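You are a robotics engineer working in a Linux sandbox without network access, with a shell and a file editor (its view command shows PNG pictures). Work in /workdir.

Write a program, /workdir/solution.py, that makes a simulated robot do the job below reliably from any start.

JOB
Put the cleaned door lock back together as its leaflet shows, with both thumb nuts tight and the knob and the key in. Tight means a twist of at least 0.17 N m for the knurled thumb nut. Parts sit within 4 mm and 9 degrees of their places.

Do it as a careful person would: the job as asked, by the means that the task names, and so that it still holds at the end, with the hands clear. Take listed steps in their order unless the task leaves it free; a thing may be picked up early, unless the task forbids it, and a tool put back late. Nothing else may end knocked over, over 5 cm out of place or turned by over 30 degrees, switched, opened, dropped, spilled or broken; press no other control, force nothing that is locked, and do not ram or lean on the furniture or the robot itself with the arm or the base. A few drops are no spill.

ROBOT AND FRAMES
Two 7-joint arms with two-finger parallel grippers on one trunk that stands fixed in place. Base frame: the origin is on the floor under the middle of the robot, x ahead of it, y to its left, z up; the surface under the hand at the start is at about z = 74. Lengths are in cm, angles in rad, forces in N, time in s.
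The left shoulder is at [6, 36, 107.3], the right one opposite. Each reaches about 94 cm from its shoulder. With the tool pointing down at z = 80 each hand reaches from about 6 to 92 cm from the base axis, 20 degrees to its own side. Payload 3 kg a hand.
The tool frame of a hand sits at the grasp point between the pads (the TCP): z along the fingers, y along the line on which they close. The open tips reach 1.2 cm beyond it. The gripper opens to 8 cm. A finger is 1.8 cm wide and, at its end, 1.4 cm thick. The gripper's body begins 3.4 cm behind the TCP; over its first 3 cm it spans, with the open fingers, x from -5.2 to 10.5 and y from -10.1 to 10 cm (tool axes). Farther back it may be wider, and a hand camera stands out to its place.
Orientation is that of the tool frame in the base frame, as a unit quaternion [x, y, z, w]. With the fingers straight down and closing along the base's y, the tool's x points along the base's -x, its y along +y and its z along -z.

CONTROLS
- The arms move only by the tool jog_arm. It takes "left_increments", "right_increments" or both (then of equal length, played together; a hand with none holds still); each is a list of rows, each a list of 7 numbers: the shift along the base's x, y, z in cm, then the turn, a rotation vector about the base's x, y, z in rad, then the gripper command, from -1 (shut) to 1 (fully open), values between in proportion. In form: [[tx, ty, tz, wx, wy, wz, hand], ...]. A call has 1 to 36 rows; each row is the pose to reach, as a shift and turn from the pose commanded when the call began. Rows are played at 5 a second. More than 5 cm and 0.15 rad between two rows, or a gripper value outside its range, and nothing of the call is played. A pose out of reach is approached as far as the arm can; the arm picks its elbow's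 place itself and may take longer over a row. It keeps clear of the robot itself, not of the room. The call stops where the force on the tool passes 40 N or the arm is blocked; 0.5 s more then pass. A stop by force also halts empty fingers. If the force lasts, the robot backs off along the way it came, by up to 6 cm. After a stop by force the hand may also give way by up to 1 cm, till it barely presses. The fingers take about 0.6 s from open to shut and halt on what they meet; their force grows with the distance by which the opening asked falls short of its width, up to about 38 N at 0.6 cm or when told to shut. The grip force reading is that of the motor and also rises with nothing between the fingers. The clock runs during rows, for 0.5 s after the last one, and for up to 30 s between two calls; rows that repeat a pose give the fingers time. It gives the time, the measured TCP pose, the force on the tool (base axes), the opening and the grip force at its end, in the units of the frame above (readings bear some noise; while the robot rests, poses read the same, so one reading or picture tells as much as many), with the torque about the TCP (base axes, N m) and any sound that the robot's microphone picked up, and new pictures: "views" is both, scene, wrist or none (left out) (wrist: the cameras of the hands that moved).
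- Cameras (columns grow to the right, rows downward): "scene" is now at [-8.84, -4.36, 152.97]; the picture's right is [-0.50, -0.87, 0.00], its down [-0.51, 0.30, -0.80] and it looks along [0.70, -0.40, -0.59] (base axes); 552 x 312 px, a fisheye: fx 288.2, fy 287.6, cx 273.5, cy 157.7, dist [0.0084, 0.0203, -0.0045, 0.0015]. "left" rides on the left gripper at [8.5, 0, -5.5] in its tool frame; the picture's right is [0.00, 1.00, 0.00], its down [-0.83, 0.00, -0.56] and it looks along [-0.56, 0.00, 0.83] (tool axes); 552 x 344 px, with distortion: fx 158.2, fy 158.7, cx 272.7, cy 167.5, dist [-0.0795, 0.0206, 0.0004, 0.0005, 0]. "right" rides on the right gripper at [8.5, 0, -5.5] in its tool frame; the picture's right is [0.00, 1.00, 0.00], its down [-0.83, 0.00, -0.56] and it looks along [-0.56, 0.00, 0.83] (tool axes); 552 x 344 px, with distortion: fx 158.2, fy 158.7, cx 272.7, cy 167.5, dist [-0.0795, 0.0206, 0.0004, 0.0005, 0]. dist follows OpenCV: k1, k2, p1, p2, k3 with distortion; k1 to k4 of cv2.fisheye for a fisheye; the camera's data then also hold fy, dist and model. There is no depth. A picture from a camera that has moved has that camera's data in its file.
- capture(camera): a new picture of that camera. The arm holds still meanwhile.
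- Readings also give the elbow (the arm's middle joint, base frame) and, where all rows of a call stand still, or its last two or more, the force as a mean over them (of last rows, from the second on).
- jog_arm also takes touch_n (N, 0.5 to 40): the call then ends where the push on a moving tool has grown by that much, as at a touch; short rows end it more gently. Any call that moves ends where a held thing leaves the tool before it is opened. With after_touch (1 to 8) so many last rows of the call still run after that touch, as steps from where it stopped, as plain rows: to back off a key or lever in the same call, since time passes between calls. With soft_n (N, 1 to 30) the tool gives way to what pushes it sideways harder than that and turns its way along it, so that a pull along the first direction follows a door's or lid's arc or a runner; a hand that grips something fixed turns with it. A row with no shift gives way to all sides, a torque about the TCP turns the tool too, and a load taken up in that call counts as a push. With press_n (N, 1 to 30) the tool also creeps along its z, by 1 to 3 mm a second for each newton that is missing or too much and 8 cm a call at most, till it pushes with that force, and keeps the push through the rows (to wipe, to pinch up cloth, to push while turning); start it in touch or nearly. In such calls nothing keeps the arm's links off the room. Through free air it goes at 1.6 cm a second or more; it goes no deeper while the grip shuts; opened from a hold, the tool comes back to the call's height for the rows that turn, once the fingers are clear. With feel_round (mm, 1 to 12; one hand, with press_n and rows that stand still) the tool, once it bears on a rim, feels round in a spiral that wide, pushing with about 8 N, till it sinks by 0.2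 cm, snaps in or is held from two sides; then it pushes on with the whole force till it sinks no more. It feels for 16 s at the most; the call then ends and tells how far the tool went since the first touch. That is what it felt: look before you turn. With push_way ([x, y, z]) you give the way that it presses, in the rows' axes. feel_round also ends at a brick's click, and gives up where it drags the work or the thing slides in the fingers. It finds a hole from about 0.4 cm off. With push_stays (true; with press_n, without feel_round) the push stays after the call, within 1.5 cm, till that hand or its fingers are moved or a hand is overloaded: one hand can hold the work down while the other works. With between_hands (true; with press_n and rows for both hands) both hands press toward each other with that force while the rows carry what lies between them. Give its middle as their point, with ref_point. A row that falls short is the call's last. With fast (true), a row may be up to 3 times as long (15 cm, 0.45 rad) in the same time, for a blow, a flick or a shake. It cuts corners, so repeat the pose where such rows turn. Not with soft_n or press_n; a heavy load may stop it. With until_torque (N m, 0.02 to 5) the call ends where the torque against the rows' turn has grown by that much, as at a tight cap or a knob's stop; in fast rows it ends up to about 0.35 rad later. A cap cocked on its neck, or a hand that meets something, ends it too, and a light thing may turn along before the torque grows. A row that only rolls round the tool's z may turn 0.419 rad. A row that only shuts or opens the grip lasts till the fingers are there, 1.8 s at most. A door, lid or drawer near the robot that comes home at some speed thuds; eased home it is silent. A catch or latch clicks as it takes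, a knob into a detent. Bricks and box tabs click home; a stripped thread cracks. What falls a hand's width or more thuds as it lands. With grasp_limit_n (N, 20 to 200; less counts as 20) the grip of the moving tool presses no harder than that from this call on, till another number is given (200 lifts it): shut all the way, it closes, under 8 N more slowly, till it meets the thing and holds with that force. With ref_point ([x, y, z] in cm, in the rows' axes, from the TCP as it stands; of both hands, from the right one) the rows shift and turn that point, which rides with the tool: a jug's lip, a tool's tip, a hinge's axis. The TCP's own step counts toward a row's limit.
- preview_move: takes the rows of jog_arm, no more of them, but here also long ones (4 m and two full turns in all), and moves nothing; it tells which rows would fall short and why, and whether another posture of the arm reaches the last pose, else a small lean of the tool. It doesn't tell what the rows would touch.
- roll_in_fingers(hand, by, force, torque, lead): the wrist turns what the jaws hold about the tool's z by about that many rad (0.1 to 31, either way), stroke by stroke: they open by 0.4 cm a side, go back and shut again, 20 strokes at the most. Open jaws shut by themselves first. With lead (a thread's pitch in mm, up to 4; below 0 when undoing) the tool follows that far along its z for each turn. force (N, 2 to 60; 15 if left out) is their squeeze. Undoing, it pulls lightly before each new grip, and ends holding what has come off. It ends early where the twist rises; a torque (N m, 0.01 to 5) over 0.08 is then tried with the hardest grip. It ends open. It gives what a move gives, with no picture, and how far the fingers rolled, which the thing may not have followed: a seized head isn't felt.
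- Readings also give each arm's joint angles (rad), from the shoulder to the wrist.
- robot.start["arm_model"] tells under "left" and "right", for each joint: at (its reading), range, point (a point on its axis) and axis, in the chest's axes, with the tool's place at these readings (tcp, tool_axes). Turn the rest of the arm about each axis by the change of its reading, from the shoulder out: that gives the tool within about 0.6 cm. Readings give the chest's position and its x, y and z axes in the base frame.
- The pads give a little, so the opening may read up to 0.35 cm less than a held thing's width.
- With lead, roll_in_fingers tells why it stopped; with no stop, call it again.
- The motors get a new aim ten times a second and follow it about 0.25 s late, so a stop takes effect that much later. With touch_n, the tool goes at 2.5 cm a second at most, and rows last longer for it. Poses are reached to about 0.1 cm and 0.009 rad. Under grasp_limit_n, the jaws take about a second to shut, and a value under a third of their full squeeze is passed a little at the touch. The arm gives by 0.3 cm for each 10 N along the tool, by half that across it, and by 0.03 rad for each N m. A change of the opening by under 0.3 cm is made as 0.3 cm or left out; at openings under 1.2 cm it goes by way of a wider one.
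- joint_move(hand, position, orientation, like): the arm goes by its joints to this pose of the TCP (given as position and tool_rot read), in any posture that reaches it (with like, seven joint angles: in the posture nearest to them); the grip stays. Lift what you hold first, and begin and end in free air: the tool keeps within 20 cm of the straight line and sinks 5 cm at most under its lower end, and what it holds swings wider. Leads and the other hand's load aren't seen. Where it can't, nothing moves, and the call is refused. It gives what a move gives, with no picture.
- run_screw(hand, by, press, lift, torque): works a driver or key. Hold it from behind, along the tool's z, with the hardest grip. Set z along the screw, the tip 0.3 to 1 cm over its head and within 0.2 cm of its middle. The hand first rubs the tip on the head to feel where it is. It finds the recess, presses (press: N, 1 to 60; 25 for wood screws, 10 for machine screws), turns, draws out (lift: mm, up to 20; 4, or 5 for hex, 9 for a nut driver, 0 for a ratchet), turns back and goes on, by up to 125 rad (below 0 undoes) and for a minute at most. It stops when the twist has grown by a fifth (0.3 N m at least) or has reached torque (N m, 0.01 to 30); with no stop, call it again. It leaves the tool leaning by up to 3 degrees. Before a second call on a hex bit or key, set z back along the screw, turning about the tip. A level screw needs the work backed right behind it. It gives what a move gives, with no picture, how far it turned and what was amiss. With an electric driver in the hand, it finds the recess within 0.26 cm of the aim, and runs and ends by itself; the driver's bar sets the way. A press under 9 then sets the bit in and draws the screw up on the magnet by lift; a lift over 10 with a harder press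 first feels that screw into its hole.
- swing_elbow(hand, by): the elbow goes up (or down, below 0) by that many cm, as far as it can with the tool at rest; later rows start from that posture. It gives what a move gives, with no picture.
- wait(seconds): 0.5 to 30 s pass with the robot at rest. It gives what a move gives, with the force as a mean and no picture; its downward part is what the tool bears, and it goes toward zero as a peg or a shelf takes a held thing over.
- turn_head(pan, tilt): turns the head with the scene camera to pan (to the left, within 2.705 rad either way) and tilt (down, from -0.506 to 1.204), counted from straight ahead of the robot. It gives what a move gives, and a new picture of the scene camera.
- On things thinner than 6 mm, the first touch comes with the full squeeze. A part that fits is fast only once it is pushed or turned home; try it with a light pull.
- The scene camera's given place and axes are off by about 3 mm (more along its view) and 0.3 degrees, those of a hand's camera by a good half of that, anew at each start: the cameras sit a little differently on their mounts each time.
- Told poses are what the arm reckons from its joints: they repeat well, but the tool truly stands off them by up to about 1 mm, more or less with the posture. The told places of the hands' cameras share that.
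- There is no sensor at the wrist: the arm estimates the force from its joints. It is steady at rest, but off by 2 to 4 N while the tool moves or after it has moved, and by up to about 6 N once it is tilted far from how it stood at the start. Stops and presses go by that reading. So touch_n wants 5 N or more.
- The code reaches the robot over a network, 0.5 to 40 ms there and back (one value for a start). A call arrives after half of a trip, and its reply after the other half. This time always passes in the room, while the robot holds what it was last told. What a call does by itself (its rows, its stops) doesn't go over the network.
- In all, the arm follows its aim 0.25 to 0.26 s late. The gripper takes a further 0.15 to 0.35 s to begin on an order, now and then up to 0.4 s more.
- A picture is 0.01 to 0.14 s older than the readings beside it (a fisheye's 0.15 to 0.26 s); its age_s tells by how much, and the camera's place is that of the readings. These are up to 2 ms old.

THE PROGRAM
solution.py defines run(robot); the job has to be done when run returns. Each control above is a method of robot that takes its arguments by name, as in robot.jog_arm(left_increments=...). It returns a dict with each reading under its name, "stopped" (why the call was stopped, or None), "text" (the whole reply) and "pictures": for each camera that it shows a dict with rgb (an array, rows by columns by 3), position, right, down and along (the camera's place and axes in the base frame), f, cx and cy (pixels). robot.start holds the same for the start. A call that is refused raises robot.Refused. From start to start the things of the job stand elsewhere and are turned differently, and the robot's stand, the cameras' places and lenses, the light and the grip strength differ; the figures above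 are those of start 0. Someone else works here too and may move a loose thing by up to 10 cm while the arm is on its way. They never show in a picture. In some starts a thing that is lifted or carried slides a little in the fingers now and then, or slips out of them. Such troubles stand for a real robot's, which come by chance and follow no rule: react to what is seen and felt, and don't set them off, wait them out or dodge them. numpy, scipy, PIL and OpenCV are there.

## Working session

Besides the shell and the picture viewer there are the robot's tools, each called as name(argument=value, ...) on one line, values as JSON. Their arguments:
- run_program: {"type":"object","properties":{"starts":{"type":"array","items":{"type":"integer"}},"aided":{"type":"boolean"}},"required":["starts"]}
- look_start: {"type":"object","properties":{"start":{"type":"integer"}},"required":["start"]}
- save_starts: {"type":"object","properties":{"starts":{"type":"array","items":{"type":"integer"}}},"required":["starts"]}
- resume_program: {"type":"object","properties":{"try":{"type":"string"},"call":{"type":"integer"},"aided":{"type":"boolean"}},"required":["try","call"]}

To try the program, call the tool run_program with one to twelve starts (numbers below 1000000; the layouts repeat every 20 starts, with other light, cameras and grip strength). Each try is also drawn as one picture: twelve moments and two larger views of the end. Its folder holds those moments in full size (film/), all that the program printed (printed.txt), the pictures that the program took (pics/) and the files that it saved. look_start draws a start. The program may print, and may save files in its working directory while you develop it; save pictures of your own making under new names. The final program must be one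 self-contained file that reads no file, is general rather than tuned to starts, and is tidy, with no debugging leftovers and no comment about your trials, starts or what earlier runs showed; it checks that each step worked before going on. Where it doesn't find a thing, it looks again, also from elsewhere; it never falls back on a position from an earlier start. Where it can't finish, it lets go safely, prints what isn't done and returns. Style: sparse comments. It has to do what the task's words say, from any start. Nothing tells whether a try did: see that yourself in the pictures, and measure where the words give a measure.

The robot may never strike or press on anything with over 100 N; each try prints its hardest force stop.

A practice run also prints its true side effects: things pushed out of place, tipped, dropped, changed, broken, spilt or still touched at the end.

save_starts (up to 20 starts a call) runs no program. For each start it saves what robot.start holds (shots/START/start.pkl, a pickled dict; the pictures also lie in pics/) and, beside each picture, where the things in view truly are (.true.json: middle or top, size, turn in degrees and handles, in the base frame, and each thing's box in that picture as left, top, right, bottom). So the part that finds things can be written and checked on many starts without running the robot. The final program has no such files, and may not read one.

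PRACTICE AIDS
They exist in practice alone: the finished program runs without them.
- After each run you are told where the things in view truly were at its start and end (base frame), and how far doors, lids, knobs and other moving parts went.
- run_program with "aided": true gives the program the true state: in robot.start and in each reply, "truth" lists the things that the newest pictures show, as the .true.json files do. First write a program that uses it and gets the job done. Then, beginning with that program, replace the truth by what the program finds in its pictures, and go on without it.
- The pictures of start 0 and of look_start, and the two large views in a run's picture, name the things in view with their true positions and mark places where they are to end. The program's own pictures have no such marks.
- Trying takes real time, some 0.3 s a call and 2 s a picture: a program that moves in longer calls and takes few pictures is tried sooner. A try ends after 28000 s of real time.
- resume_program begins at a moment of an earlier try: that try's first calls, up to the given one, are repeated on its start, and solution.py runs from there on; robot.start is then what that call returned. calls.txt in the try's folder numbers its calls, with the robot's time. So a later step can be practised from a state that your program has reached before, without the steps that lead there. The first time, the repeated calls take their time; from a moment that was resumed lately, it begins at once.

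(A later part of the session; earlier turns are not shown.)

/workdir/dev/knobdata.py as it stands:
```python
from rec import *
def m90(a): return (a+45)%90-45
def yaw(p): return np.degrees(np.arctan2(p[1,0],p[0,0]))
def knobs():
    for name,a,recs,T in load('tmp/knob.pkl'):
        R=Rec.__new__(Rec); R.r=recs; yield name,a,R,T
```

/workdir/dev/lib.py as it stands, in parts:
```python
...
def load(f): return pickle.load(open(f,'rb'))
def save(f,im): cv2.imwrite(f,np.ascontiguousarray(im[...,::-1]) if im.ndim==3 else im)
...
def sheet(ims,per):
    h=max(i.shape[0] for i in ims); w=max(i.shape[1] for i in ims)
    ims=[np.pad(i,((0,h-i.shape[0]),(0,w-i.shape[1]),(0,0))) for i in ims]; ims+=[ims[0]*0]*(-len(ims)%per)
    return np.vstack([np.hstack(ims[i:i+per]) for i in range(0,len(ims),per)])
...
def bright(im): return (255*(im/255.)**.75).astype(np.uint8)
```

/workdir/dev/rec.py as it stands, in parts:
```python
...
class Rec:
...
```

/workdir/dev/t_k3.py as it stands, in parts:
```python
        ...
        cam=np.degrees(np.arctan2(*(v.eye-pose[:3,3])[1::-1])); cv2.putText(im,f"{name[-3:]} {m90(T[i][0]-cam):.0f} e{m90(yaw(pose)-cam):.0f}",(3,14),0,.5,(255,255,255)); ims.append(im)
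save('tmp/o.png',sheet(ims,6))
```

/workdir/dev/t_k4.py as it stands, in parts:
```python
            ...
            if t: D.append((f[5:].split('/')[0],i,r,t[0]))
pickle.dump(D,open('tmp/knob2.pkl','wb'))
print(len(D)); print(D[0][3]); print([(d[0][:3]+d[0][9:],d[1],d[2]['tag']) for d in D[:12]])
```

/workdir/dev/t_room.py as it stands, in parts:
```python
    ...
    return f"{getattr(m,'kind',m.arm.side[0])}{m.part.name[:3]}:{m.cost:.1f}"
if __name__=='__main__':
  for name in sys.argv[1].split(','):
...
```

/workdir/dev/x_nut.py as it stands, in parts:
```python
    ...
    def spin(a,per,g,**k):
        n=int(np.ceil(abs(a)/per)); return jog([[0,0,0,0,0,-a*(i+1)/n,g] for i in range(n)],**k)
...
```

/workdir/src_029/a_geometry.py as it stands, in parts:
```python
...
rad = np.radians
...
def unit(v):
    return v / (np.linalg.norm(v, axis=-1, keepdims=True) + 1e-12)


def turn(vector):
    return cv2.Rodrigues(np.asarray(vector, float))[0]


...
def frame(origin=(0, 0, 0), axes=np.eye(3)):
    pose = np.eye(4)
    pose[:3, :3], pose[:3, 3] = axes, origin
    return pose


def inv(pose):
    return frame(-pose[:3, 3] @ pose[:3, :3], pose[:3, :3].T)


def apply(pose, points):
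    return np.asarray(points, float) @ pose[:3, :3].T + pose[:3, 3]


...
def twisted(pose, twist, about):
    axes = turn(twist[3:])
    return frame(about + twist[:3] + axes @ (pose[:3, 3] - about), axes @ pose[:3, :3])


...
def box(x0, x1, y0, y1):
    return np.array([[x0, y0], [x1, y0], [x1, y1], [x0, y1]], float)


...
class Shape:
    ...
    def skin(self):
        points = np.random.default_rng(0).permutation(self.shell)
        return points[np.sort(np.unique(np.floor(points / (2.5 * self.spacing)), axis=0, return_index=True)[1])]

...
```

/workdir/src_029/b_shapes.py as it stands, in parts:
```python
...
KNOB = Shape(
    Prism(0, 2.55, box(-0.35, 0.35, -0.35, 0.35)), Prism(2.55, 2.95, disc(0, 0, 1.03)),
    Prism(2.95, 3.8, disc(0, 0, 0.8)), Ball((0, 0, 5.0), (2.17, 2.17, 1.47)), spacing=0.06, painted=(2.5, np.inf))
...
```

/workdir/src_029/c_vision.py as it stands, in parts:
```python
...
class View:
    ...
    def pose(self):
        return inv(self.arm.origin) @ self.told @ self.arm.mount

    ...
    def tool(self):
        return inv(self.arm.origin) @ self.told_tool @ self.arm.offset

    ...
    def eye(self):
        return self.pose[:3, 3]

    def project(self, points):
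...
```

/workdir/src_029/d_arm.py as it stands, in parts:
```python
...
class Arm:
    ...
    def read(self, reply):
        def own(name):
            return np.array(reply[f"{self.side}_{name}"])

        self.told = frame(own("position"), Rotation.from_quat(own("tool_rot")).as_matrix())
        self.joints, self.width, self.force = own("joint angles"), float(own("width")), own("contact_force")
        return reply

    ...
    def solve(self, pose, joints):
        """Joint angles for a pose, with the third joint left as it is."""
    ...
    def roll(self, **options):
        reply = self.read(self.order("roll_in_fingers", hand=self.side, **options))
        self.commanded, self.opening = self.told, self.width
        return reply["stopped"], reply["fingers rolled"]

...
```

```bash
cd /workdir; cat > dev/spin.py <<'E'
from scipy import optimize, special
SPINDLE = np.array([[(*a, 0), (*b, 0), (*b, 2.55), (*a, 2.55)] for a, b in zip(box(-0.35, 0.35, -0.35, 0.35), np.roll(box(-0.35, 0.35, -0.35, 0.35), -1, 0))]
                   + [[(*a, 0) for a in box(-0.35, 0.35, -0.35, 0.35)[::-1]]])


def spindle_fit(view, pose, starts=range(-30, 46, 15), dbg=None, margin=2.5, length=1.3, scale=4):
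    axis = view.project(apply(pose, np.outer(np.linspace(0, length, 12), Z)))
    radius = 0.5 * view.focal[0] / np.linalg.norm(pose[:3, 3] - view.eye) + margin
    pixels = np.argwhere(view.unblocked > 0)[:, ::-1]
    pixels = pixels[cKDTree(axis).query(pixels, distance_upper_bound=radius)[0] < radius]
    head = view.project(apply(pose, KNOB.skin[KNOB.skin[:, 2] > 2.5]))
    pixels = pixels[cKDTree(head).query(pixels)[0] > 2.5]
    if len(pixels) < 60:
        return None
    colours = view.rgb[pixels[:, 1], pixels[:, 0]].astype(float)
    ground = np.c_[np.ones(len(pixels)), (pixels - pixels.mean(0)) / 10]
    toward = unit(view.eye - pose[:3, 3])
    aside = unit(np.cross(pose[:3, 2], toward))

    def placed(state):
        return twisted(pose @ frame(axes=turn(Z * state[0])), np.r_[state[1] * aside + state[2] * np.cross(toward, aside), state[3] * toward], pose[:3, 3])

    def errors(state, show=False):
        faces = view.project(apply(placed(state), SPINDLE))
        normals = unit(np.roll(faces, -1, 1) - faces)[..., ::-1] * [1, -1]
        inside = special.ndtr(np.sum((pixels[:, None, None] - faces) * normals, -1) / (0.7 * np.exp(state[4])))
        shares = np.maximum(inside[..., :2] + inside[..., 2:] - 1, 0).prod(-1)
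        mix = np.c_[shares - shares.sum(1, keepdims=True) * 0, ground * (1 - shares.sum(1, keepdims=True))]
        left = colours - mix @ np.linalg.solve(mix.T @ mix + 1e-3 * np.eye(8), mix.T @ colours)
        if show:
            return colours - left
        return np.r_[left.ravel(), scale * state[1:] / [0.2, 0.3, 0.03, 0.2]]

    fits = [optimize.least_squares(errors, [rad(start), 0, 0, 0, 0], loss="soft_l1", f_scale=scale, x_scale=[.2, .1, .1, .03, .2], max_nfev=20, ftol=1e-3) for start in starts]
    best = min(fits, key=lambda found: found.cost)
    if dbg is not None:
        dbg.update(fits=fits, best=best, pixels=pixels, colours=colours, model=errors(best.x, True))
    return placed(best.x)
E
cat > dev/t_k5.py <<'E'
from knobdata import *
exec(open('dev/spin.py').read())
from multiprocessing import Pool
D=load('tmp/knob2.pkl')
def view(k):
    R=Rec.__new__(Rec); R.r=[D[k][2]]; return R.view(0)
def one(k):
    name,i,r,t=D[k]
    ref=[j for j in range(k,min(k+3,len(D))) if D[j][0]==name and D[j][1]-i==j-k and D[j][3].get('tilt',0)<9 and (j==k or 'insert' in D[j][2]['tag'])]
    if not ref: return None
    j=ref[0]; v=view(k); w=view(j); true=D[j][3]['yaw']-yaw(D[j][2]['origin'])
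    d={}; t0=time.time(); pose=spindle_fit(v,v.tool@r['in_hand'],dbg=d)
    old=m90(yaw(w.tool@r['in_hand'])-true)
    if pose is None: return f"{name} {i} old {old:4.0f} none",None
    new=m90(yaw(w.tool@inv(v.tool)@pose)-true)
    b=d['best']; rms=np.sqrt(np.mean(b.fun[:-4]**2))
    other=[f.cost for f in d['fits'] if abs(m90(np.degrees(f.x[0]-b.x[0])))>6]
    sd=np.degrees(np.sqrt(np.linalg.pinv(b.jac.T@b.jac)[0,0]))*rms
    m=d['pixels'].mean(0).astype(int); a=v.rgb.copy(); c=a*0; c[d['pixels'][:,1],d['pixels'][:,0]]=np.clip(d['model'],0,255)
    im=np.hstack([up(bright(x[max(0,m[1]-14):m[1]+14,m[0]-12:m[0]+12]),4) for x in (a,c)]); cv2.putText(im,f"{name[9:]} o{old:.0f} n{new:.0f} r{rms:.0f}",(3,12),0,.45,(255,255,255))
    return f"{name:13} {i:3} {r['tag'][:8]:8} tilt {t.get('tilt',0):2} old {old:4.0f} new {new:4.0f} rms {rms:4.1f} sd {sd:4.1f} lead {min(other,default=9*b.cost)/b.cost:4.2f} n {len(d['pixels'])} x {b.x[1:]} {time.time()-t0:.1f}s",im
if __name__=='__main__':
    ks=[k for k in range(len(D)) if sys.argv[1] in D[k][2]['tag']]
    out=[o for o in Pool(8).map(one,ks) if o]
    for o,_ in out: print(o)
    save('tmp/o.png',sheet([im for _,im in out if im is not None],8))
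E
nproc; time OMP_NUM_THREADS=1 python dev/t_k5.py lift
```

```text
2
023_start62    23 /lift/ch tilt  2 old   -0 new   -9 rms  3.9 sd  0.6 lead 1.13 n 265 x [ 0.056 -0.075  0.093 -0.405] 1.2s
024_start63    84 /lift/ch tilt  0 old    0 new    5 rms  8.2 sd  2.0 lead 1.01 n 263 x [-0.14  -0.034 -0.368  0.169] 0.7s
024_start63   176 /lift/ch tilt  0 old  -14 new    0 rms 12.7 sd  2.2 lead 1.02 n 275 x [ 0.013  0.057 -0.058  0.13 ] 1.1s
024_start63   240 /lift/ch tilt  2 old   30 new  -10 rms  8.5 sd  1.4 lead 1.63 n 265 x [0.543 0.217 0.176 0.265] 1.5s
024_start63   265 /lift/ch tilt 60 old   -6 new   29 rms  3.5 sd  5.2 lead 1.18 n 385 x [-0.263 -0.276 -0.17   1.634] 1.2s
024_start63   285 /lift/ch tilt  0 old   23 new   -4 rms  9.4 sd  2.0 lead 9.00 n 264 x [-0.083 -0.106 -0.052  0.105] 0.8s
024_start63   349 /lift/ch tilt 71 old   17 new    2 rms  4.9 sd  0.6 lead 1.32 n 722 x [ 0.017 -0.001  0.009  0.329] 1.9s
024_start64   159 /lift/ch tilt  1 old    3 new   -7 rms  4.0 sd  0.3 lead 1.15 n 267 x [ 0.061 -0.085 -0.014 -0.288] 1.1s
024_start65    89 /lift/ch tilt  0 old    1 new    2 rms  4.0 sd  0.5 lead 9.00 n 285 x [ 0.003 -0.082  0.048 -0.316] 0.7s
024_start65   150 /lift/ch tilt  0 old   16 new   -8 rms 13.6 sd  2.0 lead 1.15 n 288 x [ 0.317 -0.163  0.044 -0.218] 1.6s
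024_start66   150 /lift/ch tilt  0 old   -1 new    3 rms 12.4 sd  1.1 lead 9.00 n 517 x [ 0.008 -0.091  0.011 -0.621] 1.1s
024_start66   181 /lift/ch tilt 71 old    3 new  -26 rms  5.8 sd  0.7 lead 1.08 n 521 x [ 0.165 -0.013  0.003  0.217] 1.7s
024_start67    58 /lift/ch tilt  1 old   -2 new    6 rms  2.2 sd  0.4 lead 1.90 n 259 x [ 0.005 -0.071 -0.     0.221] 1.1s
024_start67   159 /lift/ch tilt  0 old   -9 new   11 rms 14.3 sd  3.8 lead 1.12 n 270 x [-0.325 -0.095  0.022  0.135] 0.9s
024_start73   170 /lift/ch tilt  0 old   -1 new   -4 rms  4.3 sd  0.5 lead 1.13 n 287 x [ 0.051 -0.061  0.05  -0.371] 0.9s
024_start74    23 /lift/ch tilt  0 old    7 new    2 rms  3.5 sd  0.6 lead 1.00 n 267 x [-0.005 -0.077  0.013  0.639] 0.7s
024_start74   143 /lift/ch tilt  1 old   15 new   -3 rms 10.2 sd  3.1 lead 1.03 n 269 x [ 0.14  -0.129  0.024  0.097] 1.0s
024_start79   147 /lift/ch tilt  1 old   -1 new    6 rms  4.3 sd  0.8 lead 1.02 n 279 x [-0.077 -0.035 -0.127 -0.17 ] 0.8s
025_start80   166 /lift/ch tilt 72 old    6 new    6 rms  4.5 sd  0.4 lead 9.00 n 530 x [ 0.015 -0.091 -0.001 -0.11 ] 1.2s
025_start81   141 /lift/ch tilt  1 old    5 new    1 rms  4.2 sd  0.5 lead 3.98 n 260 x [-0.001 -0.118 -0.072  0.123] 0.7s
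025_start82    23 /lift/ch tilt  0 old    2 new    6 rms  3.0 sd  1.0 lead 1.65 n 260 x [ 0.051 -0.085 -0.007  0.33 ] 0.7s
025_start88   158 /lift/ch tilt 72 old   11 new    8 rms  7.2 sd  0.6 lead 9.00 n 602 x [ 0.016 -0.044  0.005 -0.554] 1.6s
025_start89   128 /lift/ch tilt  0 old    0 new   -8 rms  3.8 sd  0.5 lead 1.04 n 286 x [-0.005 -0.085  0.026 -0.051] 0.7s
025_start90   142 /lift/ch tilt  0 old    2 new   -0 rms  4.4 sd  0.8 lead 9.00 n 274 x [ 0.067 -0.183  0.023  0.064] 0.7s
025_start91   173 /lift/ch tilt  2 old   -8 new  -12 rms 11.7 sd  2.9 lead 9.00 n 279 x [-0.02  -0.117  0.021  0.31 ] 0.7s
025_start92   141 /lift/ch tilt  0 old   18 new    2 rms  8.3 sd  2.0 lead 9.00 n 299 x [-0.066 -0.066  0.034  0.186] 0.9s
025_start95    53 /lift/ch tilt  1 old   -3 new    1 rms  4.7 sd  0.6 lead 2.80 n 271 x [ 0.006 -0.084 -0.06  -0.167] 0.7s
025_start95   143 /lift/ch tilt  0 old   17 new    6 rms 15.1 sd  1.9 lead 9.00 n 275 x [-0.001 -0.291  0.014 -2.204] 1.2s
026_start100  183 /lift/ch tilt  1 old   -0 new   -2 rms  2.7 sd  0.4 lead 1.80 n 262 x [ 0.08  -0.084  0.049  0.102] 0.6s
026_start100  188 /lift/ch tilt  1 old    3 new   -4 rms  5.0 sd  1.5 lead 1.43 n 275 x [-0.002  0.073  0.03  -0.012] 0.7s
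026_start102   23 /lift/ch tilt  0 old    2 new   -4 rms  5.1 sd  0.8 lead 9.00 n 295 x [ 0.034  0.035 -0.014 -0.262] 0.8s
026_start102  208 /lift/ch tilt  0 old   -0 new   -1 rms 12.1 sd  3.9 lead 1.31 n 301 x [ 0.007 -0.033 -0.708  0.203] 1.2s
026_start105   93 /lift/ch tilt  0 old    0 new    2 rms  4.4 sd  0.6 lead 9.00 n 248 x [ 0.013 -0.096  0.014  0.006] 0.7s
026_start105  272 /lift/ch tilt  0 old   -3 new   45 rms 18.3 sd  4.6 lead 1.04 n 247 x [-0.008  0.411  0.063  1.677] 0.6s
026_start108  214 /lift/ch tilt 72 old   -9 new   -6 rms  8.5 sd  0.7 lead 9.00 n 619 x [-0.039 -0.026  0.014 -0.377] 1.4s
026_start109  177 /lift/ch tilt  0 old   -0 new    9 rms  3.5 sd  0.5 lead 1.02 n 269 x [ 0.056 -0.055 -0.054  0.09 ] 0.8s
026_start83    86 /lift/ch tilt  1 old   -2 new   -3 rms  8.7 sd  2.6 lead 1.11 n 275 x [ 0.002 -0.122 -0.005  0.023] 0.9s
026_start83   240 /lift/ch tilt  0 old   14 new   41 rms 13.5 sd  2.2 lead 1.08 n 276 x [-0.02  -0.118  0.633 -0.271] 1.8s
026_start96   245 /lift/ch tilt  1 old    4 new    1 rms  3.4 sd  0.4 lead 9.00 n 279 x [ 0.025 -0.023  0.017  0.107] 0.5s
026_start96   250 /lift/ch tilt  1 old   -4 new    3 rms  3.6 sd  0.6 lead 1.84 n 270 x [ 0.014 -0.089 -0.016  0.098] 0.6s
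026_start97   247 /lift/ch tilt  0 old    1 new   -4 rms  2.2 sd  0.4 lead 1.75 n 275 x [-0.082 -0.107 -0.018  0.404] 0.7s
026_start98   204 /lift/ch tilt  1 old   -2 new    2 rms  3.3 sd  0.5 lead 1.80 n 279 x [ 0.029 -0.049 -0.056 -0.004] 0.7s
028_start131  195 /lift/ch tilt  2 old    2 new  -12 rms 11.2 sd  6.3 lead 1.06 n 259 x [ 0.022 -0.413 -0.077  1.02 ] 0.8s
028_start133  147 /lift/ch tilt  0 old    4 new   -1 rms  6.7 sd  1.4 lead 1.18 n 272 x [-0.014 -0.053 -0.062  0.218] 0.6s
028_start137  141 /lift/ch tilt  0 old   -0 new   -1 rms  2.9 sd  0.4 lead 9.00 n 273 x [-0.064 -0.072  0.024  0.115] 0.7s
028_start138  154 /lift/ch tilt  1 old    2 new    0 rms  4.3 sd  0.6 lead 9.00 n 306 x [-0.025 -0.032 -0.019 -0.406] 0.8s
028_start139  195 /lift/ch tilt 72 old    0 new   -4 rms  3.3 sd  0.4 lead 9.00 n 488 x [-0.072 -0.028 -0.02   0.268] 0.8s
028_start141  173 /lift/ch tilt  0 old   -6 new    4 rms  3.1 sd  0.8 lead 9.00 n 290 x [-0.003 -0.1   -0.03   0.088] 0.5s
028_start145  111 /lift/ch tilt  0 old    2 new    2 rms  6.9 sd  0.9 lead 9.00 n 303 x [-0.006 -0.138  0.02  -0.197] 0.3s
028_start145  176 /lift/ch tilt  0 old   -0 new    3 rms 13.8 sd  5.7 lead 1.03 n 298 x [ 0.007  0.027 -0.521  0.239] 0.7s
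028_start148  146 /lift/ch tilt 72 old    6 new    6 rms  3.7 sd  0.7 lead 1.78 n 505 x [ 0.165 -0.107  0.061  0.01 ] 0.6s
real	0m7.143s
user	0m12.925s
sys	0m0.408s
```

View /workdir/tmp/o.png

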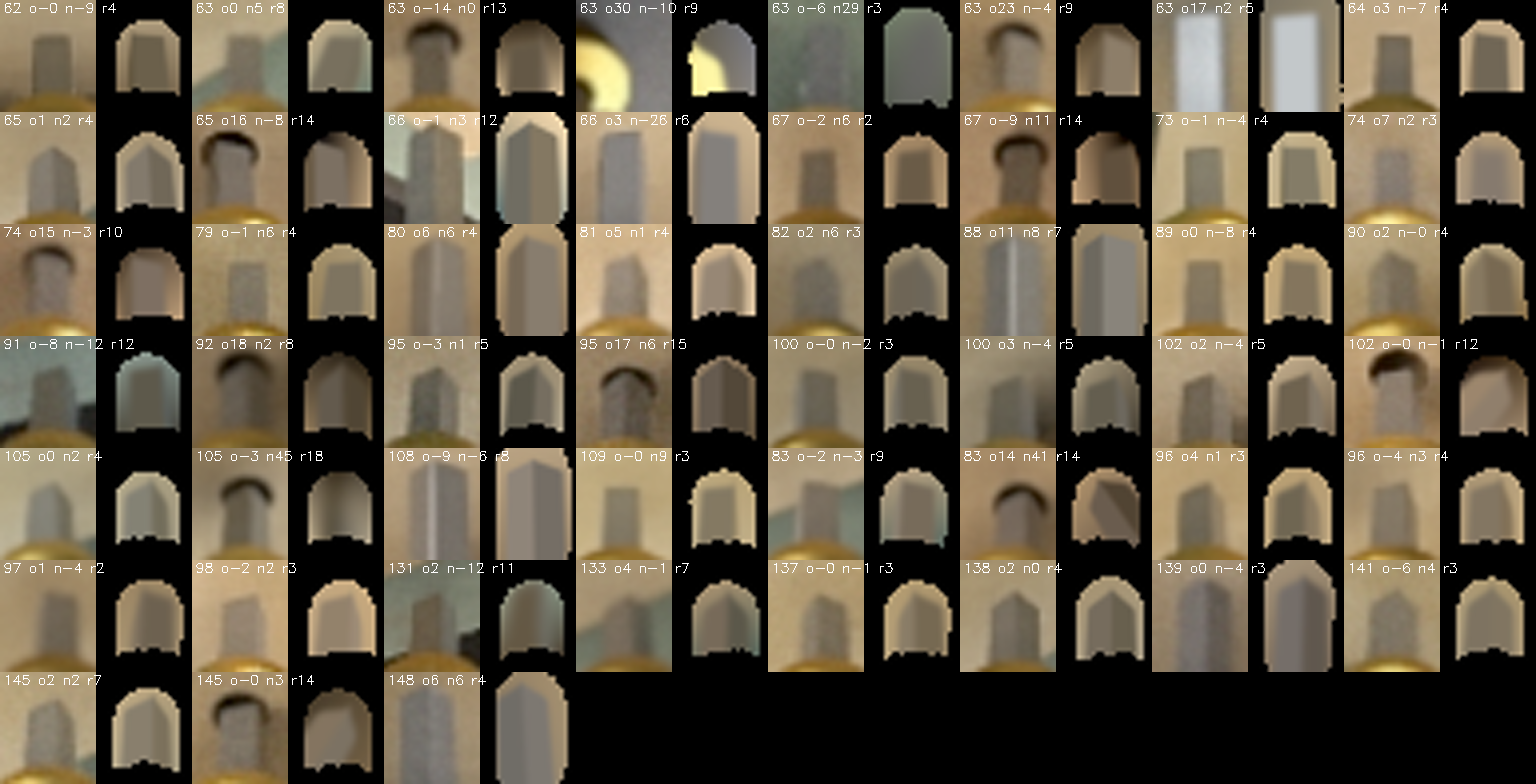

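```bash
cd /workdir; cat > dev/t_k6.py <<'E'
from knobdata import *
from scipy import optimize, special
D=load('tmp/knob2.pkl')
def view(k):
    R=Rec.__new__(Rec); R.r=[D[k][2]]; return R.view(0)
sq=box(-1,1,-1,1); print(sq)
def model(h): 
    b=sq*h
    return np.array([[(*a, 0), (*c, 0), (*c, 2.55), (*a, 2.55)] for a, c in zip(b, np.roll(b, -1, 0))]+[[(*a, 0) for a in b[::-1]]])
ims=[]
for k,(name,i,r,t) in enumerate(D):
    if 'lift' not in r['tag'] or t.get('tilt',0)>5: continue
    v=view(k); pose=v.tool@r['in_hand']; true=t['yaw']-yaw(r['origin'])
    pose=pose@frame(axes=turn(Z*rad(m90(true-yaw(pose)))))
    axis = v.project(apply(pose, np.outer(np.linspace(0, 1.3, 12), Z)))
    radius = 0.5 * v.focal[0] / np.linalg.norm(pose[:3, 3] - v.eye) + 2.5
    pixels = np.argwhere(v.unblocked > 0)[:, ::-1]
    pixels = pixels[cKDTree(axis).query(pixels, distance_upper_bound=radius)[0] < radius]
    head = v.project(apply(pose, KNOB.skin[KNOB.skin[:, 2] > 2.5])); pixels = pixels[cKDTree(head).query(pixels)[0] > 2.5]
    colours = v.rgb[pixels[:, 1], pixels[:, 0]].astype(float); ground = np.c_[np.ones(len(pixels)), (pixels - pixels.mean(0)) / 10]
    toward = unit(v.eye - pose[:3, 3]); aside = unit(np.cross(pose[:3, 2], toward))
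    def errors(s,show=False):
        p=twisted(pose, np.r_[s[1] * aside + s[2] * np.cross(toward, aside), s[3] * toward], pose[:3, 3])
        faces = v.project(apply(p, model(s[0])))
        normals = unit(np.roll(faces, -1, 1) - faces)[..., ::-1] * [1, -1]
        inside = special.ndtr(np.sum((pixels[:, None, None] - faces) * normals, -1) / (0.7 * np.exp(s[4])))
        shares = np.maximum(inside[..., :2] + inside[..., 2:] - 1, 0).prod(-1)
        mix = np.c_[shares.sum(1),shares, ground * (1 - shares.sum(1, keepdims=True))]
        left = colours - mix @ np.linalg.solve(mix.T @ mix + np.diag([1e-3]+[1]*5+[1e-3]*3), mix.T @ colours)
        if show: return left
        return np.r_[left.ravel(), 4 * s[1:] / [0.2, 0.3, 0.03, 0.2]]
    f=optimize.least_squares(errors,[.35,0,0,0,0],loss='soft_l1',f_scale=4); rms=np.sqrt(np.mean(f.fun[:-4]**2))
    cam=np.degrees(np.arctan2(*(v.eye-pose[:3,3])[1::-1]))
    if rms<5:
        print(name,i,f"rel {m90(true-cam):4.0f} rms {rms:.1f}",f.x)
        m=pixels.mean(0).astype(int); c=v.rgb*0; c[pixels[:,1],pixels[:,0]]=np.clip(128+6*errors(f.x,True),0,255)
        ims.append(np.hstack([cv2.resize(x[m[1]-12:m[1]+12,m[0]-11:m[0]+11],None,fx=8,fy=8,interpolation=cv2.INTER_NEAREST) for x in (bright(v.rgb),c)]))
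save('tmp/o.png',sheet(ims,4))
E
OMP_NUM_THREADS=1 python dev/t_k6.py
```

```text
[[-1. -1.]
 [ 1. -1.]
 [ 1.  1.]
 [-1.  1.]]
023_start62 23 rel    3 rms 3.8 [ 0.392  0.001 -0.035  0.036 -0.32 ]
024_start64 159 rel   -4 rms 3.9 [ 0.374  0.046 -0.062 -0.034 -0.178]
024_start65 89 rel   44 rms 3.4 [ 0.368  0.008 -0.063  0.039 -0.265]
024_start67 58 rel    4 rms 2.3 [ 0.373  0.017 -0.05   0.016  0.201]
024_start73 170 rel    0 rms 3.9 [ 0.381  0.027 -0.042  0.003 -0.568]
024_start74 23 rel   -6 rms 3.5 [ 0.382  0.028 -0.048  0.014  0.404]
024_start79 147 rel    1 rms 4.1 [ 0.395 -0.019 -0.001 -0.035 -0.279]
025_start81 141 rel   24 rms 4.0 [ 0.365  0.007 -0.104 -0.061  0.168]
025_start82 23 rel   29 rms 3.0 [ 0.379  0.065 -0.059  0.002  0.389]
025_start89 128 rel   -0 rms 3.3 [ 0.38  -0.037 -0.06  -0.003 -0.05 ]
025_start90 142 rel  -35 rms 4.3 [ 0.372  0.07  -0.162  0.02   0.086]
025_start95 53 rel   33 rms 4.1 [ 0.371  0.011 -0.065 -0.044 -0.164]
026_start100 183 rel  -14 rms 2.5 [ 0.38   0.078 -0.06   0.02   0.188]
026_start105 93 rel   30 rms 4.3 [ 0.362  0.017 -0.083  0.015  0.049]
026_start109 177 rel   -1 rms 2.9 [ 0.38   0.099 -0.029 -0.037  0.138]
026_start96 245 rel   27 rms 3.2 [ 0.365  0.016 -0.011  0.025  0.081]
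026_start96 250 rel   19 rms 3.6 [ 0.366  0.021 -0.075 -0.001  0.08 ]
026_start97 247 rel  -14 rms 2.1 [ 0.383 -0.076 -0.086 -0.038  0.531]
026_start98 204 rel   17 rms 3.0 [ 0.38   0.037 -0.021 -0.017  0.001]
028_start137 141 rel  -29 rms 2.7 [ 0.368 -0.067 -0.056  0.014  0.168]
028_start138 154 rel   43 rms 4.2 [ 0.356 -0.021 -0.026 -0.012 -0.368]
028_start141 173 rel   37 rms 3.1 [ 0.364 -0.002 -0.082 -0.018  0.108]
```

View /workdir/tmp/o.png

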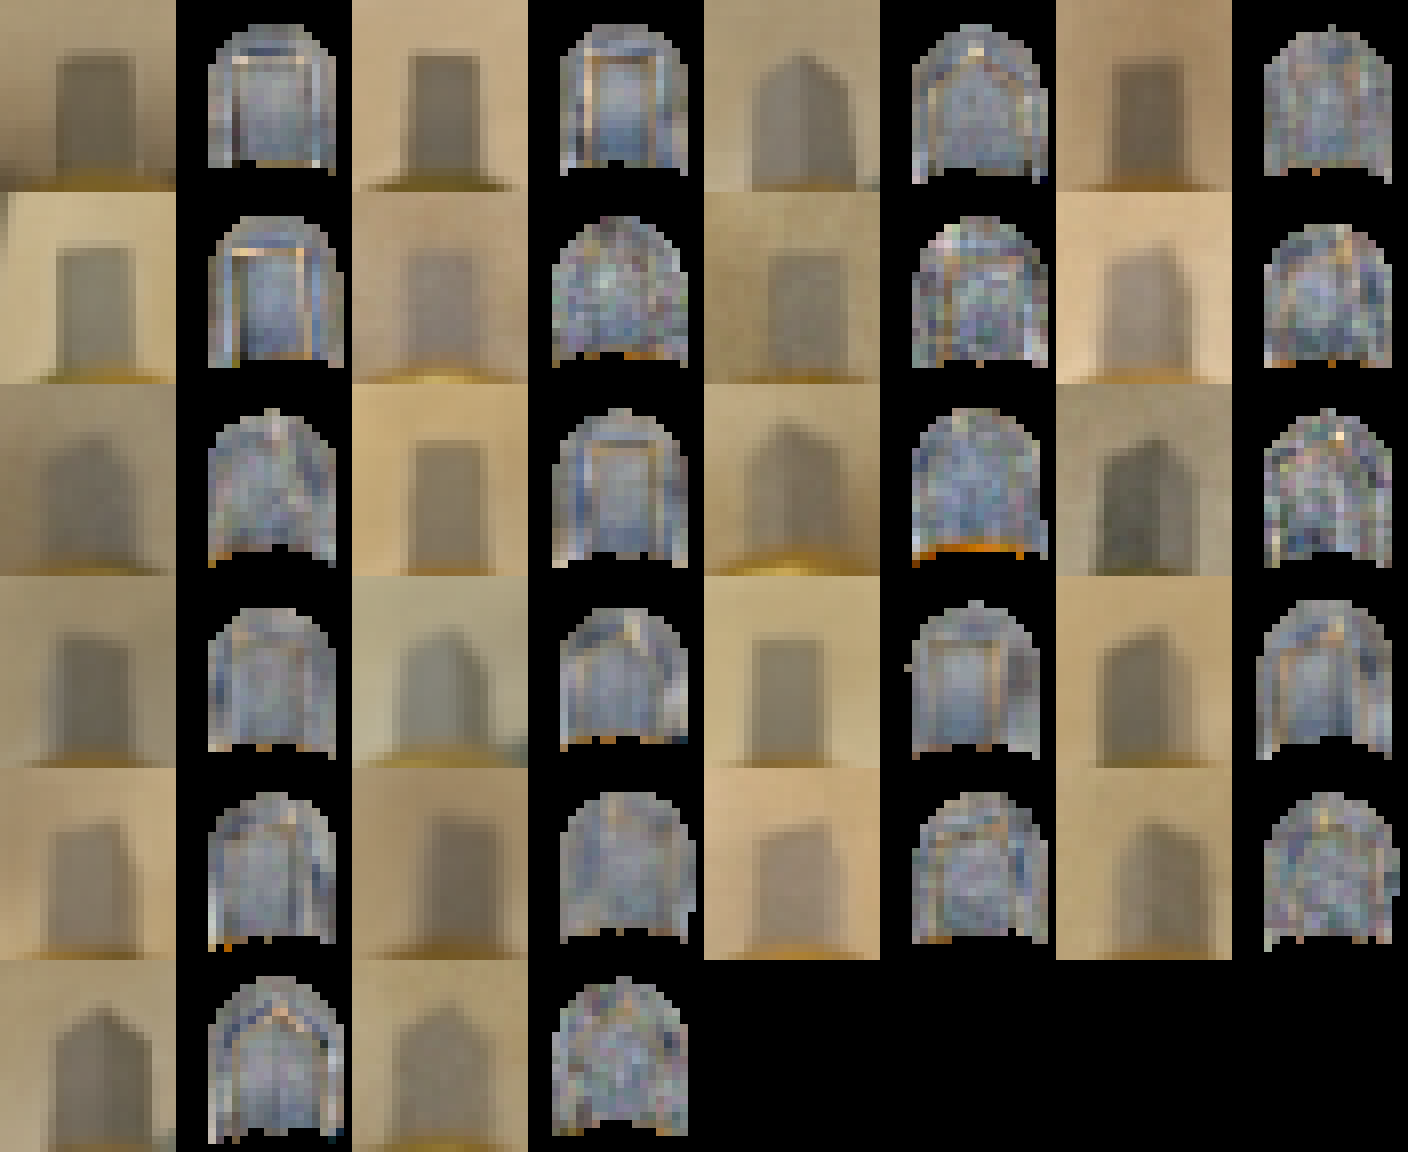

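```bash
cd /workdir; cat > dev/spin.py <<'E'
from scipy import optimize, special
import os
H=float(os.environ.get('H',0.375)); WS=float(os.environ.get('WS',0.02)); CH=float(os.environ.get('CH',0.5)); RI=float(os.environ.get('RI',1)); LEN=float(os.environ.get('LEN',1.3))
SQUARE = box(-H, H, -H, H)
SPINDLE = np.array([[(*a, 0), (*b, 0), (*b, 2.55), (*a, 2.55)] for a, b in zip(SQUARE, np.roll(SQUARE, -1, 0))]
                   + [[(*a, 0) for a in SQUARE[::-1]]])


def spindle_fit(view, pose, starts=range(-30, 46, 15), dbg=None, margin=2.5, length=LEN, scale=4):
    axis = view.project(apply(pose, np.outer(np.linspace(0, length, 12), Z)))
    radius = 0.5 * view.focal[0] / np.linalg.norm(pose[:3, 3] - view.eye) + margin
    pixels = np.argwhere(view.unblocked > 0)[:, ::-1]
    pixels = pixels[cKDTree(axis).query(pixels, distance_upper_bound=radius)[0] < radius]
    head = view.project(apply(pose, KNOB.skin[KNOB.skin[:, 2] > 2.5]))
    pixels = pixels[cKDTree(head).query(pixels)[0] > 3]
    if len(pixels) < 60:
        return None
    colours = view.rgb[pixels[:, 1], pixels[:, 0]].astype(float)
    colours = CH * colours + (1 - CH) * colours.mean(1, keepdims=True)
    ground = np.c_[np.ones(len(pixels)), (pixels - pixels.mean(0)) / 10]
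    toward = unit(view.eye - pose[:3, 3])
    aside = unit(np.cross(pose[:3, 2], toward))

    def placed(state):
        return twisted(pose @ frame(axes=turn(Z * state[0])), np.r_[state[1] * aside + state[2] * np.cross(toward, aside), state[3] * toward], pose[:3, 3])

    def errors(state, show=False):
        faces = view.project(apply(placed(state), SPINDLE * (1 + state[5])))
        normals = unit(np.roll(faces, -1, 1) - faces)[..., ::-1] * [1, -1]
        inside = special.ndtr(np.sum((pixels[:, None, None] - faces) * normals, -1) / (0.7 * np.exp(state[4])))
        shares = np.maximum(inside[..., :2] + inside[..., 2:] - 1, 0).prod(-1)
        covered = shares.sum(1, keepdims=True)
        mix = np.c_[shares, ground[:, ::2] * covered, ground * (1 - covered)]
        left = colours - mix @ np.linalg.solve(mix.T @ mix + np.diag([RI] * 5 + [1e-3] * 5), mix.T @ colours)
        if show:
            return colours - left
        return np.r_[left.ravel(), scale * state[1:] / [0.2, 0.3, 0.02, 0.1, WS/4]]

    fits = [optimize.least_squares(errors, [rad(start), 0, 0, 0, 0, 0], loss="soft_l1", f_scale=scale, x_scale=[.2, .1, .1, .03, .2, .02], max_nfev=20, ftol=1e-3) for start in starts]
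    best = min(fits, key=lambda found: found.cost)
    if dbg is not None:
        dbg.update(fits=fits, best=best, pixels=pixels, colours=colours, model=errors(best.x, True))
    return placed(best.x)
E
sed -i 's/b.fun\[:-4\]/b.fun[:-5]/' dev/t_k5.py; OMP_NUM_THREADS=1 python dev/t_k5.py lift | sort -k11 -n
```

```text
026_start97   247 /lift/ch tilt  0 old    1 new   -2 rms  1.6 sd  0.3 lead 9.00 n 267 x [-0.071 -0.106 -0.027  0.39  -0.001] 0.9s
024_start67    58 /lift/ch tilt  1 old   -2 new    2 rms  1.9 sd  0.3 lead 9.00 n 252 x [ 0.014 -0.058  0.015  0.158 -0.01 ] 1.3s
026_start100  183 /lift/ch tilt  1 old   -0 new   -2 rms  2.1 sd  0.3 lead 9.00 n 252 x [ 0.094 -0.071  0.031  0.07   0.002] 0.9s
026_start109  177 /lift/ch tilt  0 old   -0 new   -0 rms  2.2 sd  0.7 lead 9.00 n 261 x [ 0.094 -0.041 -0.032  0.057  0.005] 0.9s
025_start82    23 /lift/ch tilt  0 old    2 new    1 rms  2.3 sd  0.7 lead 9.00 n 252 x [ 0.061 -0.094 -0.009  0.257 -0.   ] 0.9s
028_start137  141 /lift/ch tilt  0 old   -0 new    1 rms  2.4 sd  0.3 lead 9.00 n 267 x [-0.064 -0.059  0.016  0.133 -0.014] 0.6s
026_start98   204 /lift/ch tilt  1 old   -2 new   -0 rms  2.5 sd  0.4 lead 2.30 n 269 x [ 0.035 -0.032 -0.02  -0.099  0.003] 0.9s
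028_start141  173 /lift/ch tilt  0 old   -6 new    3 rms  2.5 sd  0.6 lead 9.00 n 282 x [-0.004 -0.097 -0.02   0.079 -0.033] 0.7s
024_start74    23 /lift/ch tilt  0 old    7 new    0 rms  2.6 sd  0.6 lead 9.00 n 258 x [ 0.029 -0.091  0.024  0.3    0.003] 0.9s
025_start90   142 /lift/ch tilt  0 old    2 new    0 rms  2.6 sd  0.4 lead 9.00 n 262 x [ 0.078 -0.17   0.032  0.01   0.001] 0.9s
023_start62    23 /lift/ch tilt  2 old   -0 new   -1 rms  2.7 sd  0.3 lead 1.04 n 256 x [ 0.008 -0.07   0.015 -1.404  0.02 ] 1.6s
025_start89   128 /lift/ch tilt  0 old    0 new    0 rms  2.7 sd  0.7 lead 9.00 n 276 x [-0.04  -0.071 -0.004 -0.139  0.004] 0.9s
026_start96   245 /lift/ch tilt  1 old    4 new   -1 rms  2.7 sd  0.3 lead 3.85 n 273 x [ 0.016 -0.012  0.023  0.019 -0.01 ] 0.4s
028_start139  195 /lift/ch tilt 72 old    0 new   -3 rms  2.7 sd  0.3 lead 9.00 n 483 x [-0.059 -0.023 -0.003  0.206  0.006] 0.9s
024_start65    89 /lift/ch tilt  0 old    1 new    1 rms  2.9 sd  0.3 lead 9.00 n 281 x [ 0.015 -0.074  0.048 -0.323 -0.017] 0.8s
025_start81   141 /lift/ch tilt  1 old    5 new   -0 rms  2.9 sd  0.4 lead 3.35 n 248 x [ 0.007 -0.136 -0.057  0.093 -0.044] 0.7s
028_start148  146 /lift/ch tilt 72 old    6 new    4 rms  3.0 sd  0.6 lead 9.00 n 501 x [ 0.17  -0.116  0.053 -0.108 -0.02 ] 0.7s
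024_start63   265 /lift/ch tilt 60 old   -6 new   26 rms  3.1 sd  1.7 lead 1.16 n 377 x [-0.239 -0.092 -0.133  0.011  0.005] 1.3s
024_start64   159 /lift/ch tilt  1 old    3 new    1 rms  3.1 sd  0.5 lead 9.00 n 257 x [ 0.031 -0.064 -0.04  -0.231  0.001] 1.1s
026_start105   93 /lift/ch tilt  0 old    0 new    1 rms  3.1 sd  0.5 lead 4.34 n 235 x [ 0.022 -0.098  0.022  0.03  -0.032] 0.7s
024_start73   170 /lift/ch tilt  0 old   -1 new    0 rms  3.3 sd  0.5 lead 9.00 n 277 x [ 0.025 -0.049 -0.001 -0.679  0.011] 1.3s
026_start96   250 /lift/ch tilt  1 old   -4 new    0 rms  3.3 sd  0.6 lead 1.62 n 265 x [ 0.021 -0.082  0.     0.033 -0.02 ] 0.7s
024_start79   147 /lift/ch tilt  1 old   -1 new    3 rms  3.6 sd  1.0 lead 9.00 n 271 x [-0.047 -0.019 -0.068 -0.491  0.015] 1.0s
025_start80   166 /lift/ch tilt 72 old    6 new    7 rms  3.7 sd  0.3 lead 9.00 n 524 x [-0.01  -0.089 -0.005 -0.292 -0.001] 1.3s
025_start95    53 /lift/ch tilt  1 old   -3 new   -1 rms  3.7 sd  0.4 lead 9.00 n 264 x [ 0.004 -0.075 -0.055 -0.18  -0.015] 0.8s
028_start138  154 /lift/ch tilt  1 old    2 new    0 rms  3.7 sd  0.5 lead 9.00 n 297 x [-0.021 -0.033 -0.015 -0.413 -0.054] 0.8s
024_start66   181 /lift/ch tilt 71 old    3 new   -1 rms  4.2 sd  0.3 lead 1.12 n 520 x [ 0.091  0.002 -0.032 -0.427  0.036] 1.8s
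024_start63   349 /lift/ch tilt 71 old   17 new    6 rms  4.5 sd  0.7 lead 1.24 n 722 x [-0.001  0.003  0.013  0.295 -0.058] 2.4s
026_start100  188 /lift/ch tilt  1 old    3 new   -5 rms  4.7 sd  1.3 lead 1.53 n 264 x [-0.016  0.063  0.015 -0.159 -0.045] 0.8s
026_start102   23 /lift/ch tilt  0 old    2 new   -4 rms  4.7 sd  0.7 lead 9.00 n 288 x [ 0.03   0.025 -0.016 -0.361 -0.072] 0.8s
028_start145  111 /lift/ch tilt  0 old    2 new    1 rms  5.7 sd  0.8 lead 9.00 n 291 x [-0.004 -0.132  0.023 -0.111 -0.025] 0.3s
026_start83    86 /lift/ch tilt  1 old   -2 new   -1 rms  6.0 sd  1.2 lead 9.00 n 263 x [-0.094  0.001 -0.001 -0.029  0.32 ] 1.2s
025_start92   141 /lift/ch tilt  0 old   18 new   -2 rms  6.2 sd  1.1 lead 9.00 n 286 x [-0.044  0.132 -0.024  0.458  0.331] 0.9s
024_start63    84 /lift/ch tilt  0 old    0 new   -8 rms  6.3 sd  1.3 lead 9.00 n 255 x [-0.166  0.073 -0.349  0.397  0.266] 1.2s
024_start63   285 /lift/ch tilt  0 old   23 new    7 rms  6.3 sd  1.3 lead 9.00 n 256 x [-0.196 -0.053  0.006  0.152  0.149] 1.4s
028_start133  147 /lift/ch tilt  0 old    4 new   -2 rms  6.3 sd  1.4 lead 1.09 n 260 x [ 0.006 -0.026 -0.061  0.196  0.003] 0.8s
024_start63   240 /lift/ch tilt  2 old   30 new  -12 rms  6.7 sd  1.1 lead 1.87 n 257 x [0.573 0.245 0.103 0.116 0.053] 1.5s
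025_start88   158 /lift/ch tilt 72 old   11 new    8 rms  7.0 sd  0.8 lead 9.00 n 602 x [ 0.015 -0.044  0.002 -0.717 -0.06 ] 1.7s
026_start108  214 /lift/ch tilt 72 old   -9 new   -7 rms  8.2 sd  0.6 lead 9.00 n 619 x [-0.024 -0.02   0.017 -0.483 -0.006] 1.4s
026_start102  208 /lift/ch tilt  0 old   -0 new  -19 rms  8.8 sd  1.1 lead 1.01 n 289 x [0.266 0.059 0.191 0.206 0.291] 1.4s
024_start74   143 /lift/ch tilt  1 old   15 new   -4 rms  9.6 sd  3.0 lead 1.00 n 261 x [ 0.13  -0.107  0.006  0.129 -0.021] 1.1s
024_start63   176 /lift/ch tilt  0 old  -14 new   15 rms 10.9 sd  1.8 lead 1.11 n 267 x [-0.102  0.282  0.     0.287  0.212] 1.4s
028_start131  195 /lift/ch tilt  2 old    2 new  -11 rms 10.9 sd  5.2 lead 1.05 n 248 x [ 0.05  -0.395 -0.051  0.807  0.003] 0.8s
024_start66   150 /lift/ch tilt  0 old   -1 new   -0 rms 11.4 sd  1.1 lead 9.00 n 513 x [ 0.014 -0.083 -0.018 -0.602 -0.007] 1.4s
025_start91   173 /lift/ch tilt  2 old   -8 new   -8 rms 11.6 sd  3.6 lead 1.03 n 269 x [-0.033 -0.123 -0.008  0.054 -0.088] 0.7s
026_start83   240 /lift/ch tilt  0 old   14 new   22 rms 12.0 sd  1.7 lead 1.01 n 267 x [-0.12  -0.102  0.279 -0.497  0.068] 1.0s
025_start95   143 /lift/ch tilt  0 old   17 new    5 rms 12.3 sd  0.5 lead 9.00 n 270 x [-0.013 -0.212 -0.001 -2.618  0.128] 1.3s
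028_start145  176 /lift/ch tilt  0 old   -0 new    4 rms 13.2 sd  5.6 lead 1.06 n 293 x [ 0.017  0.044 -0.55   0.247  0.001] 0.8s
024_start65   150 /lift/ch tilt  0 old   16 new   -8 rms 13.3 sd  1.8 lead 1.15 n 279 x [ 0.321 -0.148  0.067 -0.144 -0.003] 1.4s
024_start67   159 /lift/ch tilt  0 old   -9 new    9 rms 14.1 sd  2.8 lead 1.04 n 262 x [-0.294 -0.071  0.041 -0.019  0.007] 1.0s
026_start105  272 /lift/ch tilt  0 old   -3 new    2 rms 16.0 sd  2.9 lead 1.08 n 241 x [-0.014 -0.32   0.042 -0.212 -0.044] 1.1s
```

```bash
cd /workdir; sed -n 1,95p src/f_scene.py; grep -n "skin" src/a_geometry.py; cat dev/sub.py; cat dev/build.py
```

```text
class Heights:
    """How high things stand over each spot of the table."""

    CELL, LOW, SIZE = 0.1, np.array([-52, -36]), (1040, 760)

    def __init__(self, values=None):
        self.values = np.full(self.SIZE, TABLE, np.float32) if values is None else values
        self.widened = {}

    @classmethod
    def cells(cls, points):
        cells = np.rint((points[..., :2] - cls.LOW) / cls.CELL).astype(int)
        return tuple(np.clip(cells[..., i], 0, cls.SIZE[i] - 1) for i in (0, 1))

    def adding(self, things):
        values = self.values.copy()
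        for shape, pose in things:
            points = apply(pose, shape.shell)
            np.maximum.at(values, self.cells(points), np.float32(points[:, 2]))
        return Heights(values)

    def at(self, points, margin=0.0):
        if margin not in self.widened:
            disk = cv2.getStructuringElement(cv2.MORPH_ELLIPSE, (2 * round(abs(margin) / self.CELL) + 1,) * 2)
            self.widened[margin] = (cv2.dilate if margin > 0 else cv2.erode)(self.values, disk)
        return self.widened[margin][self.cells(points)]

    def gap(self, points, margin=0.0):
        return (points[:, 2] - self.at(points, margin)).min()

    def gaps(self, piece, tools, openings, margin):
        points = hand_points()[piece]
        spread, wide, clear = (0, 0.25 + 2 * margin, 0.15 + margin) if piece == "body" else (0.5, margin, 0.05)
        local = points + spread * np.reshape(openings, (-1, 1, 1)) * np.sign(points) * Y
        placed = local @ tools[:, :3, :3].transpose(0, 2, 1) + tools[:, None, :3, 3]
        return (placed[..., 2] - self.at(placed, wide)).min(1) - clear

    def room(self, tool, opening, margin, fingers=True):
        """How far the hand could come down before it is too near to something."""
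        pieces = hand_points() if fingers else ["body"]
        return min(self.gaps(piece, tool[None], opening, margin)[0] for piece in pieces)

    def fits(self, tools, openings, margin):
        """At which of many poses the hand has room."""
        free = np.ones(len(tools), bool)
        for piece in hand_points():
            free[free] = self.gaps(piece, tools[free], openings[free], margin) > 0
        return free


class Search:
    """Looks for a part in some views, at the spots that are allowed. Its findings are poses with their merit."""

    def __init__(self, scene, part, views, hull, allowed, blockers, wide=False, astray=False):
        self.scene, self.part, self.shape, self.views, self.hull = scene, part, part.shape, views, hull
        self.allowed, self.blockers, self.wide, self.astray = allowed, blockers, wide, astray
        self.effort = 3 if astray else 1
        movable = [other for other in scene.parts if other.tall or not other.fitted]
        self.solid = scene.bare.adding([(HOLDERS, HOME), *scene.things(*movable)])

    def centre(self, pose):
        return apply(pose, self.shape.centre)

    def refined(self, pose, play=FREE):
        centre = self.centre(pose)
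        seeing = [view for view in self.views if sample(view.unblocked, view.project(centre[None]))[0] > 0.5]
        seeing = sorted(seeing, key=lambda view: np.linalg.norm(view.eye - centre))[:6 if self.astray else 4]
        near = [(other, at) for other, at in self.blockers
                if np.linalg.norm(apply(at, other.centre) - centre) < other.radius + self.shape.radius + 6]
        pose, support = fit(self.shape, pose, seeing, play, others=near, reaches=(5, 3.5, 2.5, 1.5, 1.5))
        pose = self.part.righted(pose)
        return pose, support + self.credit(pose, seeing, near)

    def credit(self, pose, seeing, near):
        """What speaks for a pose besides its edges: its colour, and that it is likely, possible and in sight."""
        scene, part, shape = self.scene, self.part, self.shape
        centre, skin = self.centre(pose), apply(pose, shape.skin)
        colour = self.hull.match(shape, pose[None, :3, :3], centre[None])[0]
        on_cover = part.tall and pose[2, 2] > 0.995 and abs(pose[2, 3] - RIM) < 0.3
        likely = part.on_stand(pose) or self.astray and (on_cover or scene.sits(part, pose))
        sunk = max(0, -scene.bare.gap(skin) - 0.15)
        sunk += 0 if likely else 3 * np.mean(skin[:, 2] < self.solid.at(skin, -0.3) - 0.4)
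        top = apply(pose, shape.centre + shape.probes[0][np.argsort(shape.probes[1] @ pose[2, :3])[-50:]])
        hidden = max(0, (0.5 if likely else 0.85) - np.any([view.sees(top, near) for view in seeing], 0).mean())
        smooth = 1 - max(view.coils(pose, near) for view in self.views) if shape is SPRING and not self.wide else 0
        barred = scene.by_leaflet[Heights.cells(centre)] or not self.allowed(centre)
        return 0.5 * colour + 0.15 * likely - sunk - 1.2 * hidden - 0.3 * smooth - barred

    def guesses(self, expected, found):
        """Poses worth refining. A wide search spends only a few on any one spot."""
        part = self.part
        guesses = [pose for pose in (*expected, part.stand, self.scene.place(part) if self.astray else None)
                   if pose is not None and self.allowed(self.centre(pose))]
224:    def skin(self):
230:        """A few points of the skin, from the centre; their normals; and whether there is room in front of them."""
231:        points, around = self.skin[:160], np.array(list(itertools.product((-2, 0, 2), repeat=3)))
238:        return cKDTree(self.skin)
def sub(p,*pairs):
    p='/workdir/'+(p if '/' in p else 'src/'+p); s=open(p).read()
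    for a,b in zip(pairs[::2],pairs[1::2]):
        assert a in s,(p,a); s=s.replace(a,b)
    open(p,'w').write(s)
# usage: build.py [debug] [extra dev files appended]
import sys,glob
src=''.join(open(f).read() for f in sorted(glob.glob('/workdir/src/*.py')))
for f in sys.argv[1:]:
    src+='\n\n'+(open('/workdir/dev/p_debug.py').read().replace('HOOKS',open('/workdir/dev/hooks.py').read()) if f=='debug' else open(f).read())
open('/workdir/solution.py','w').write(src); compile(src,'s','exec'); print(src.count('\n'),'lines')
```

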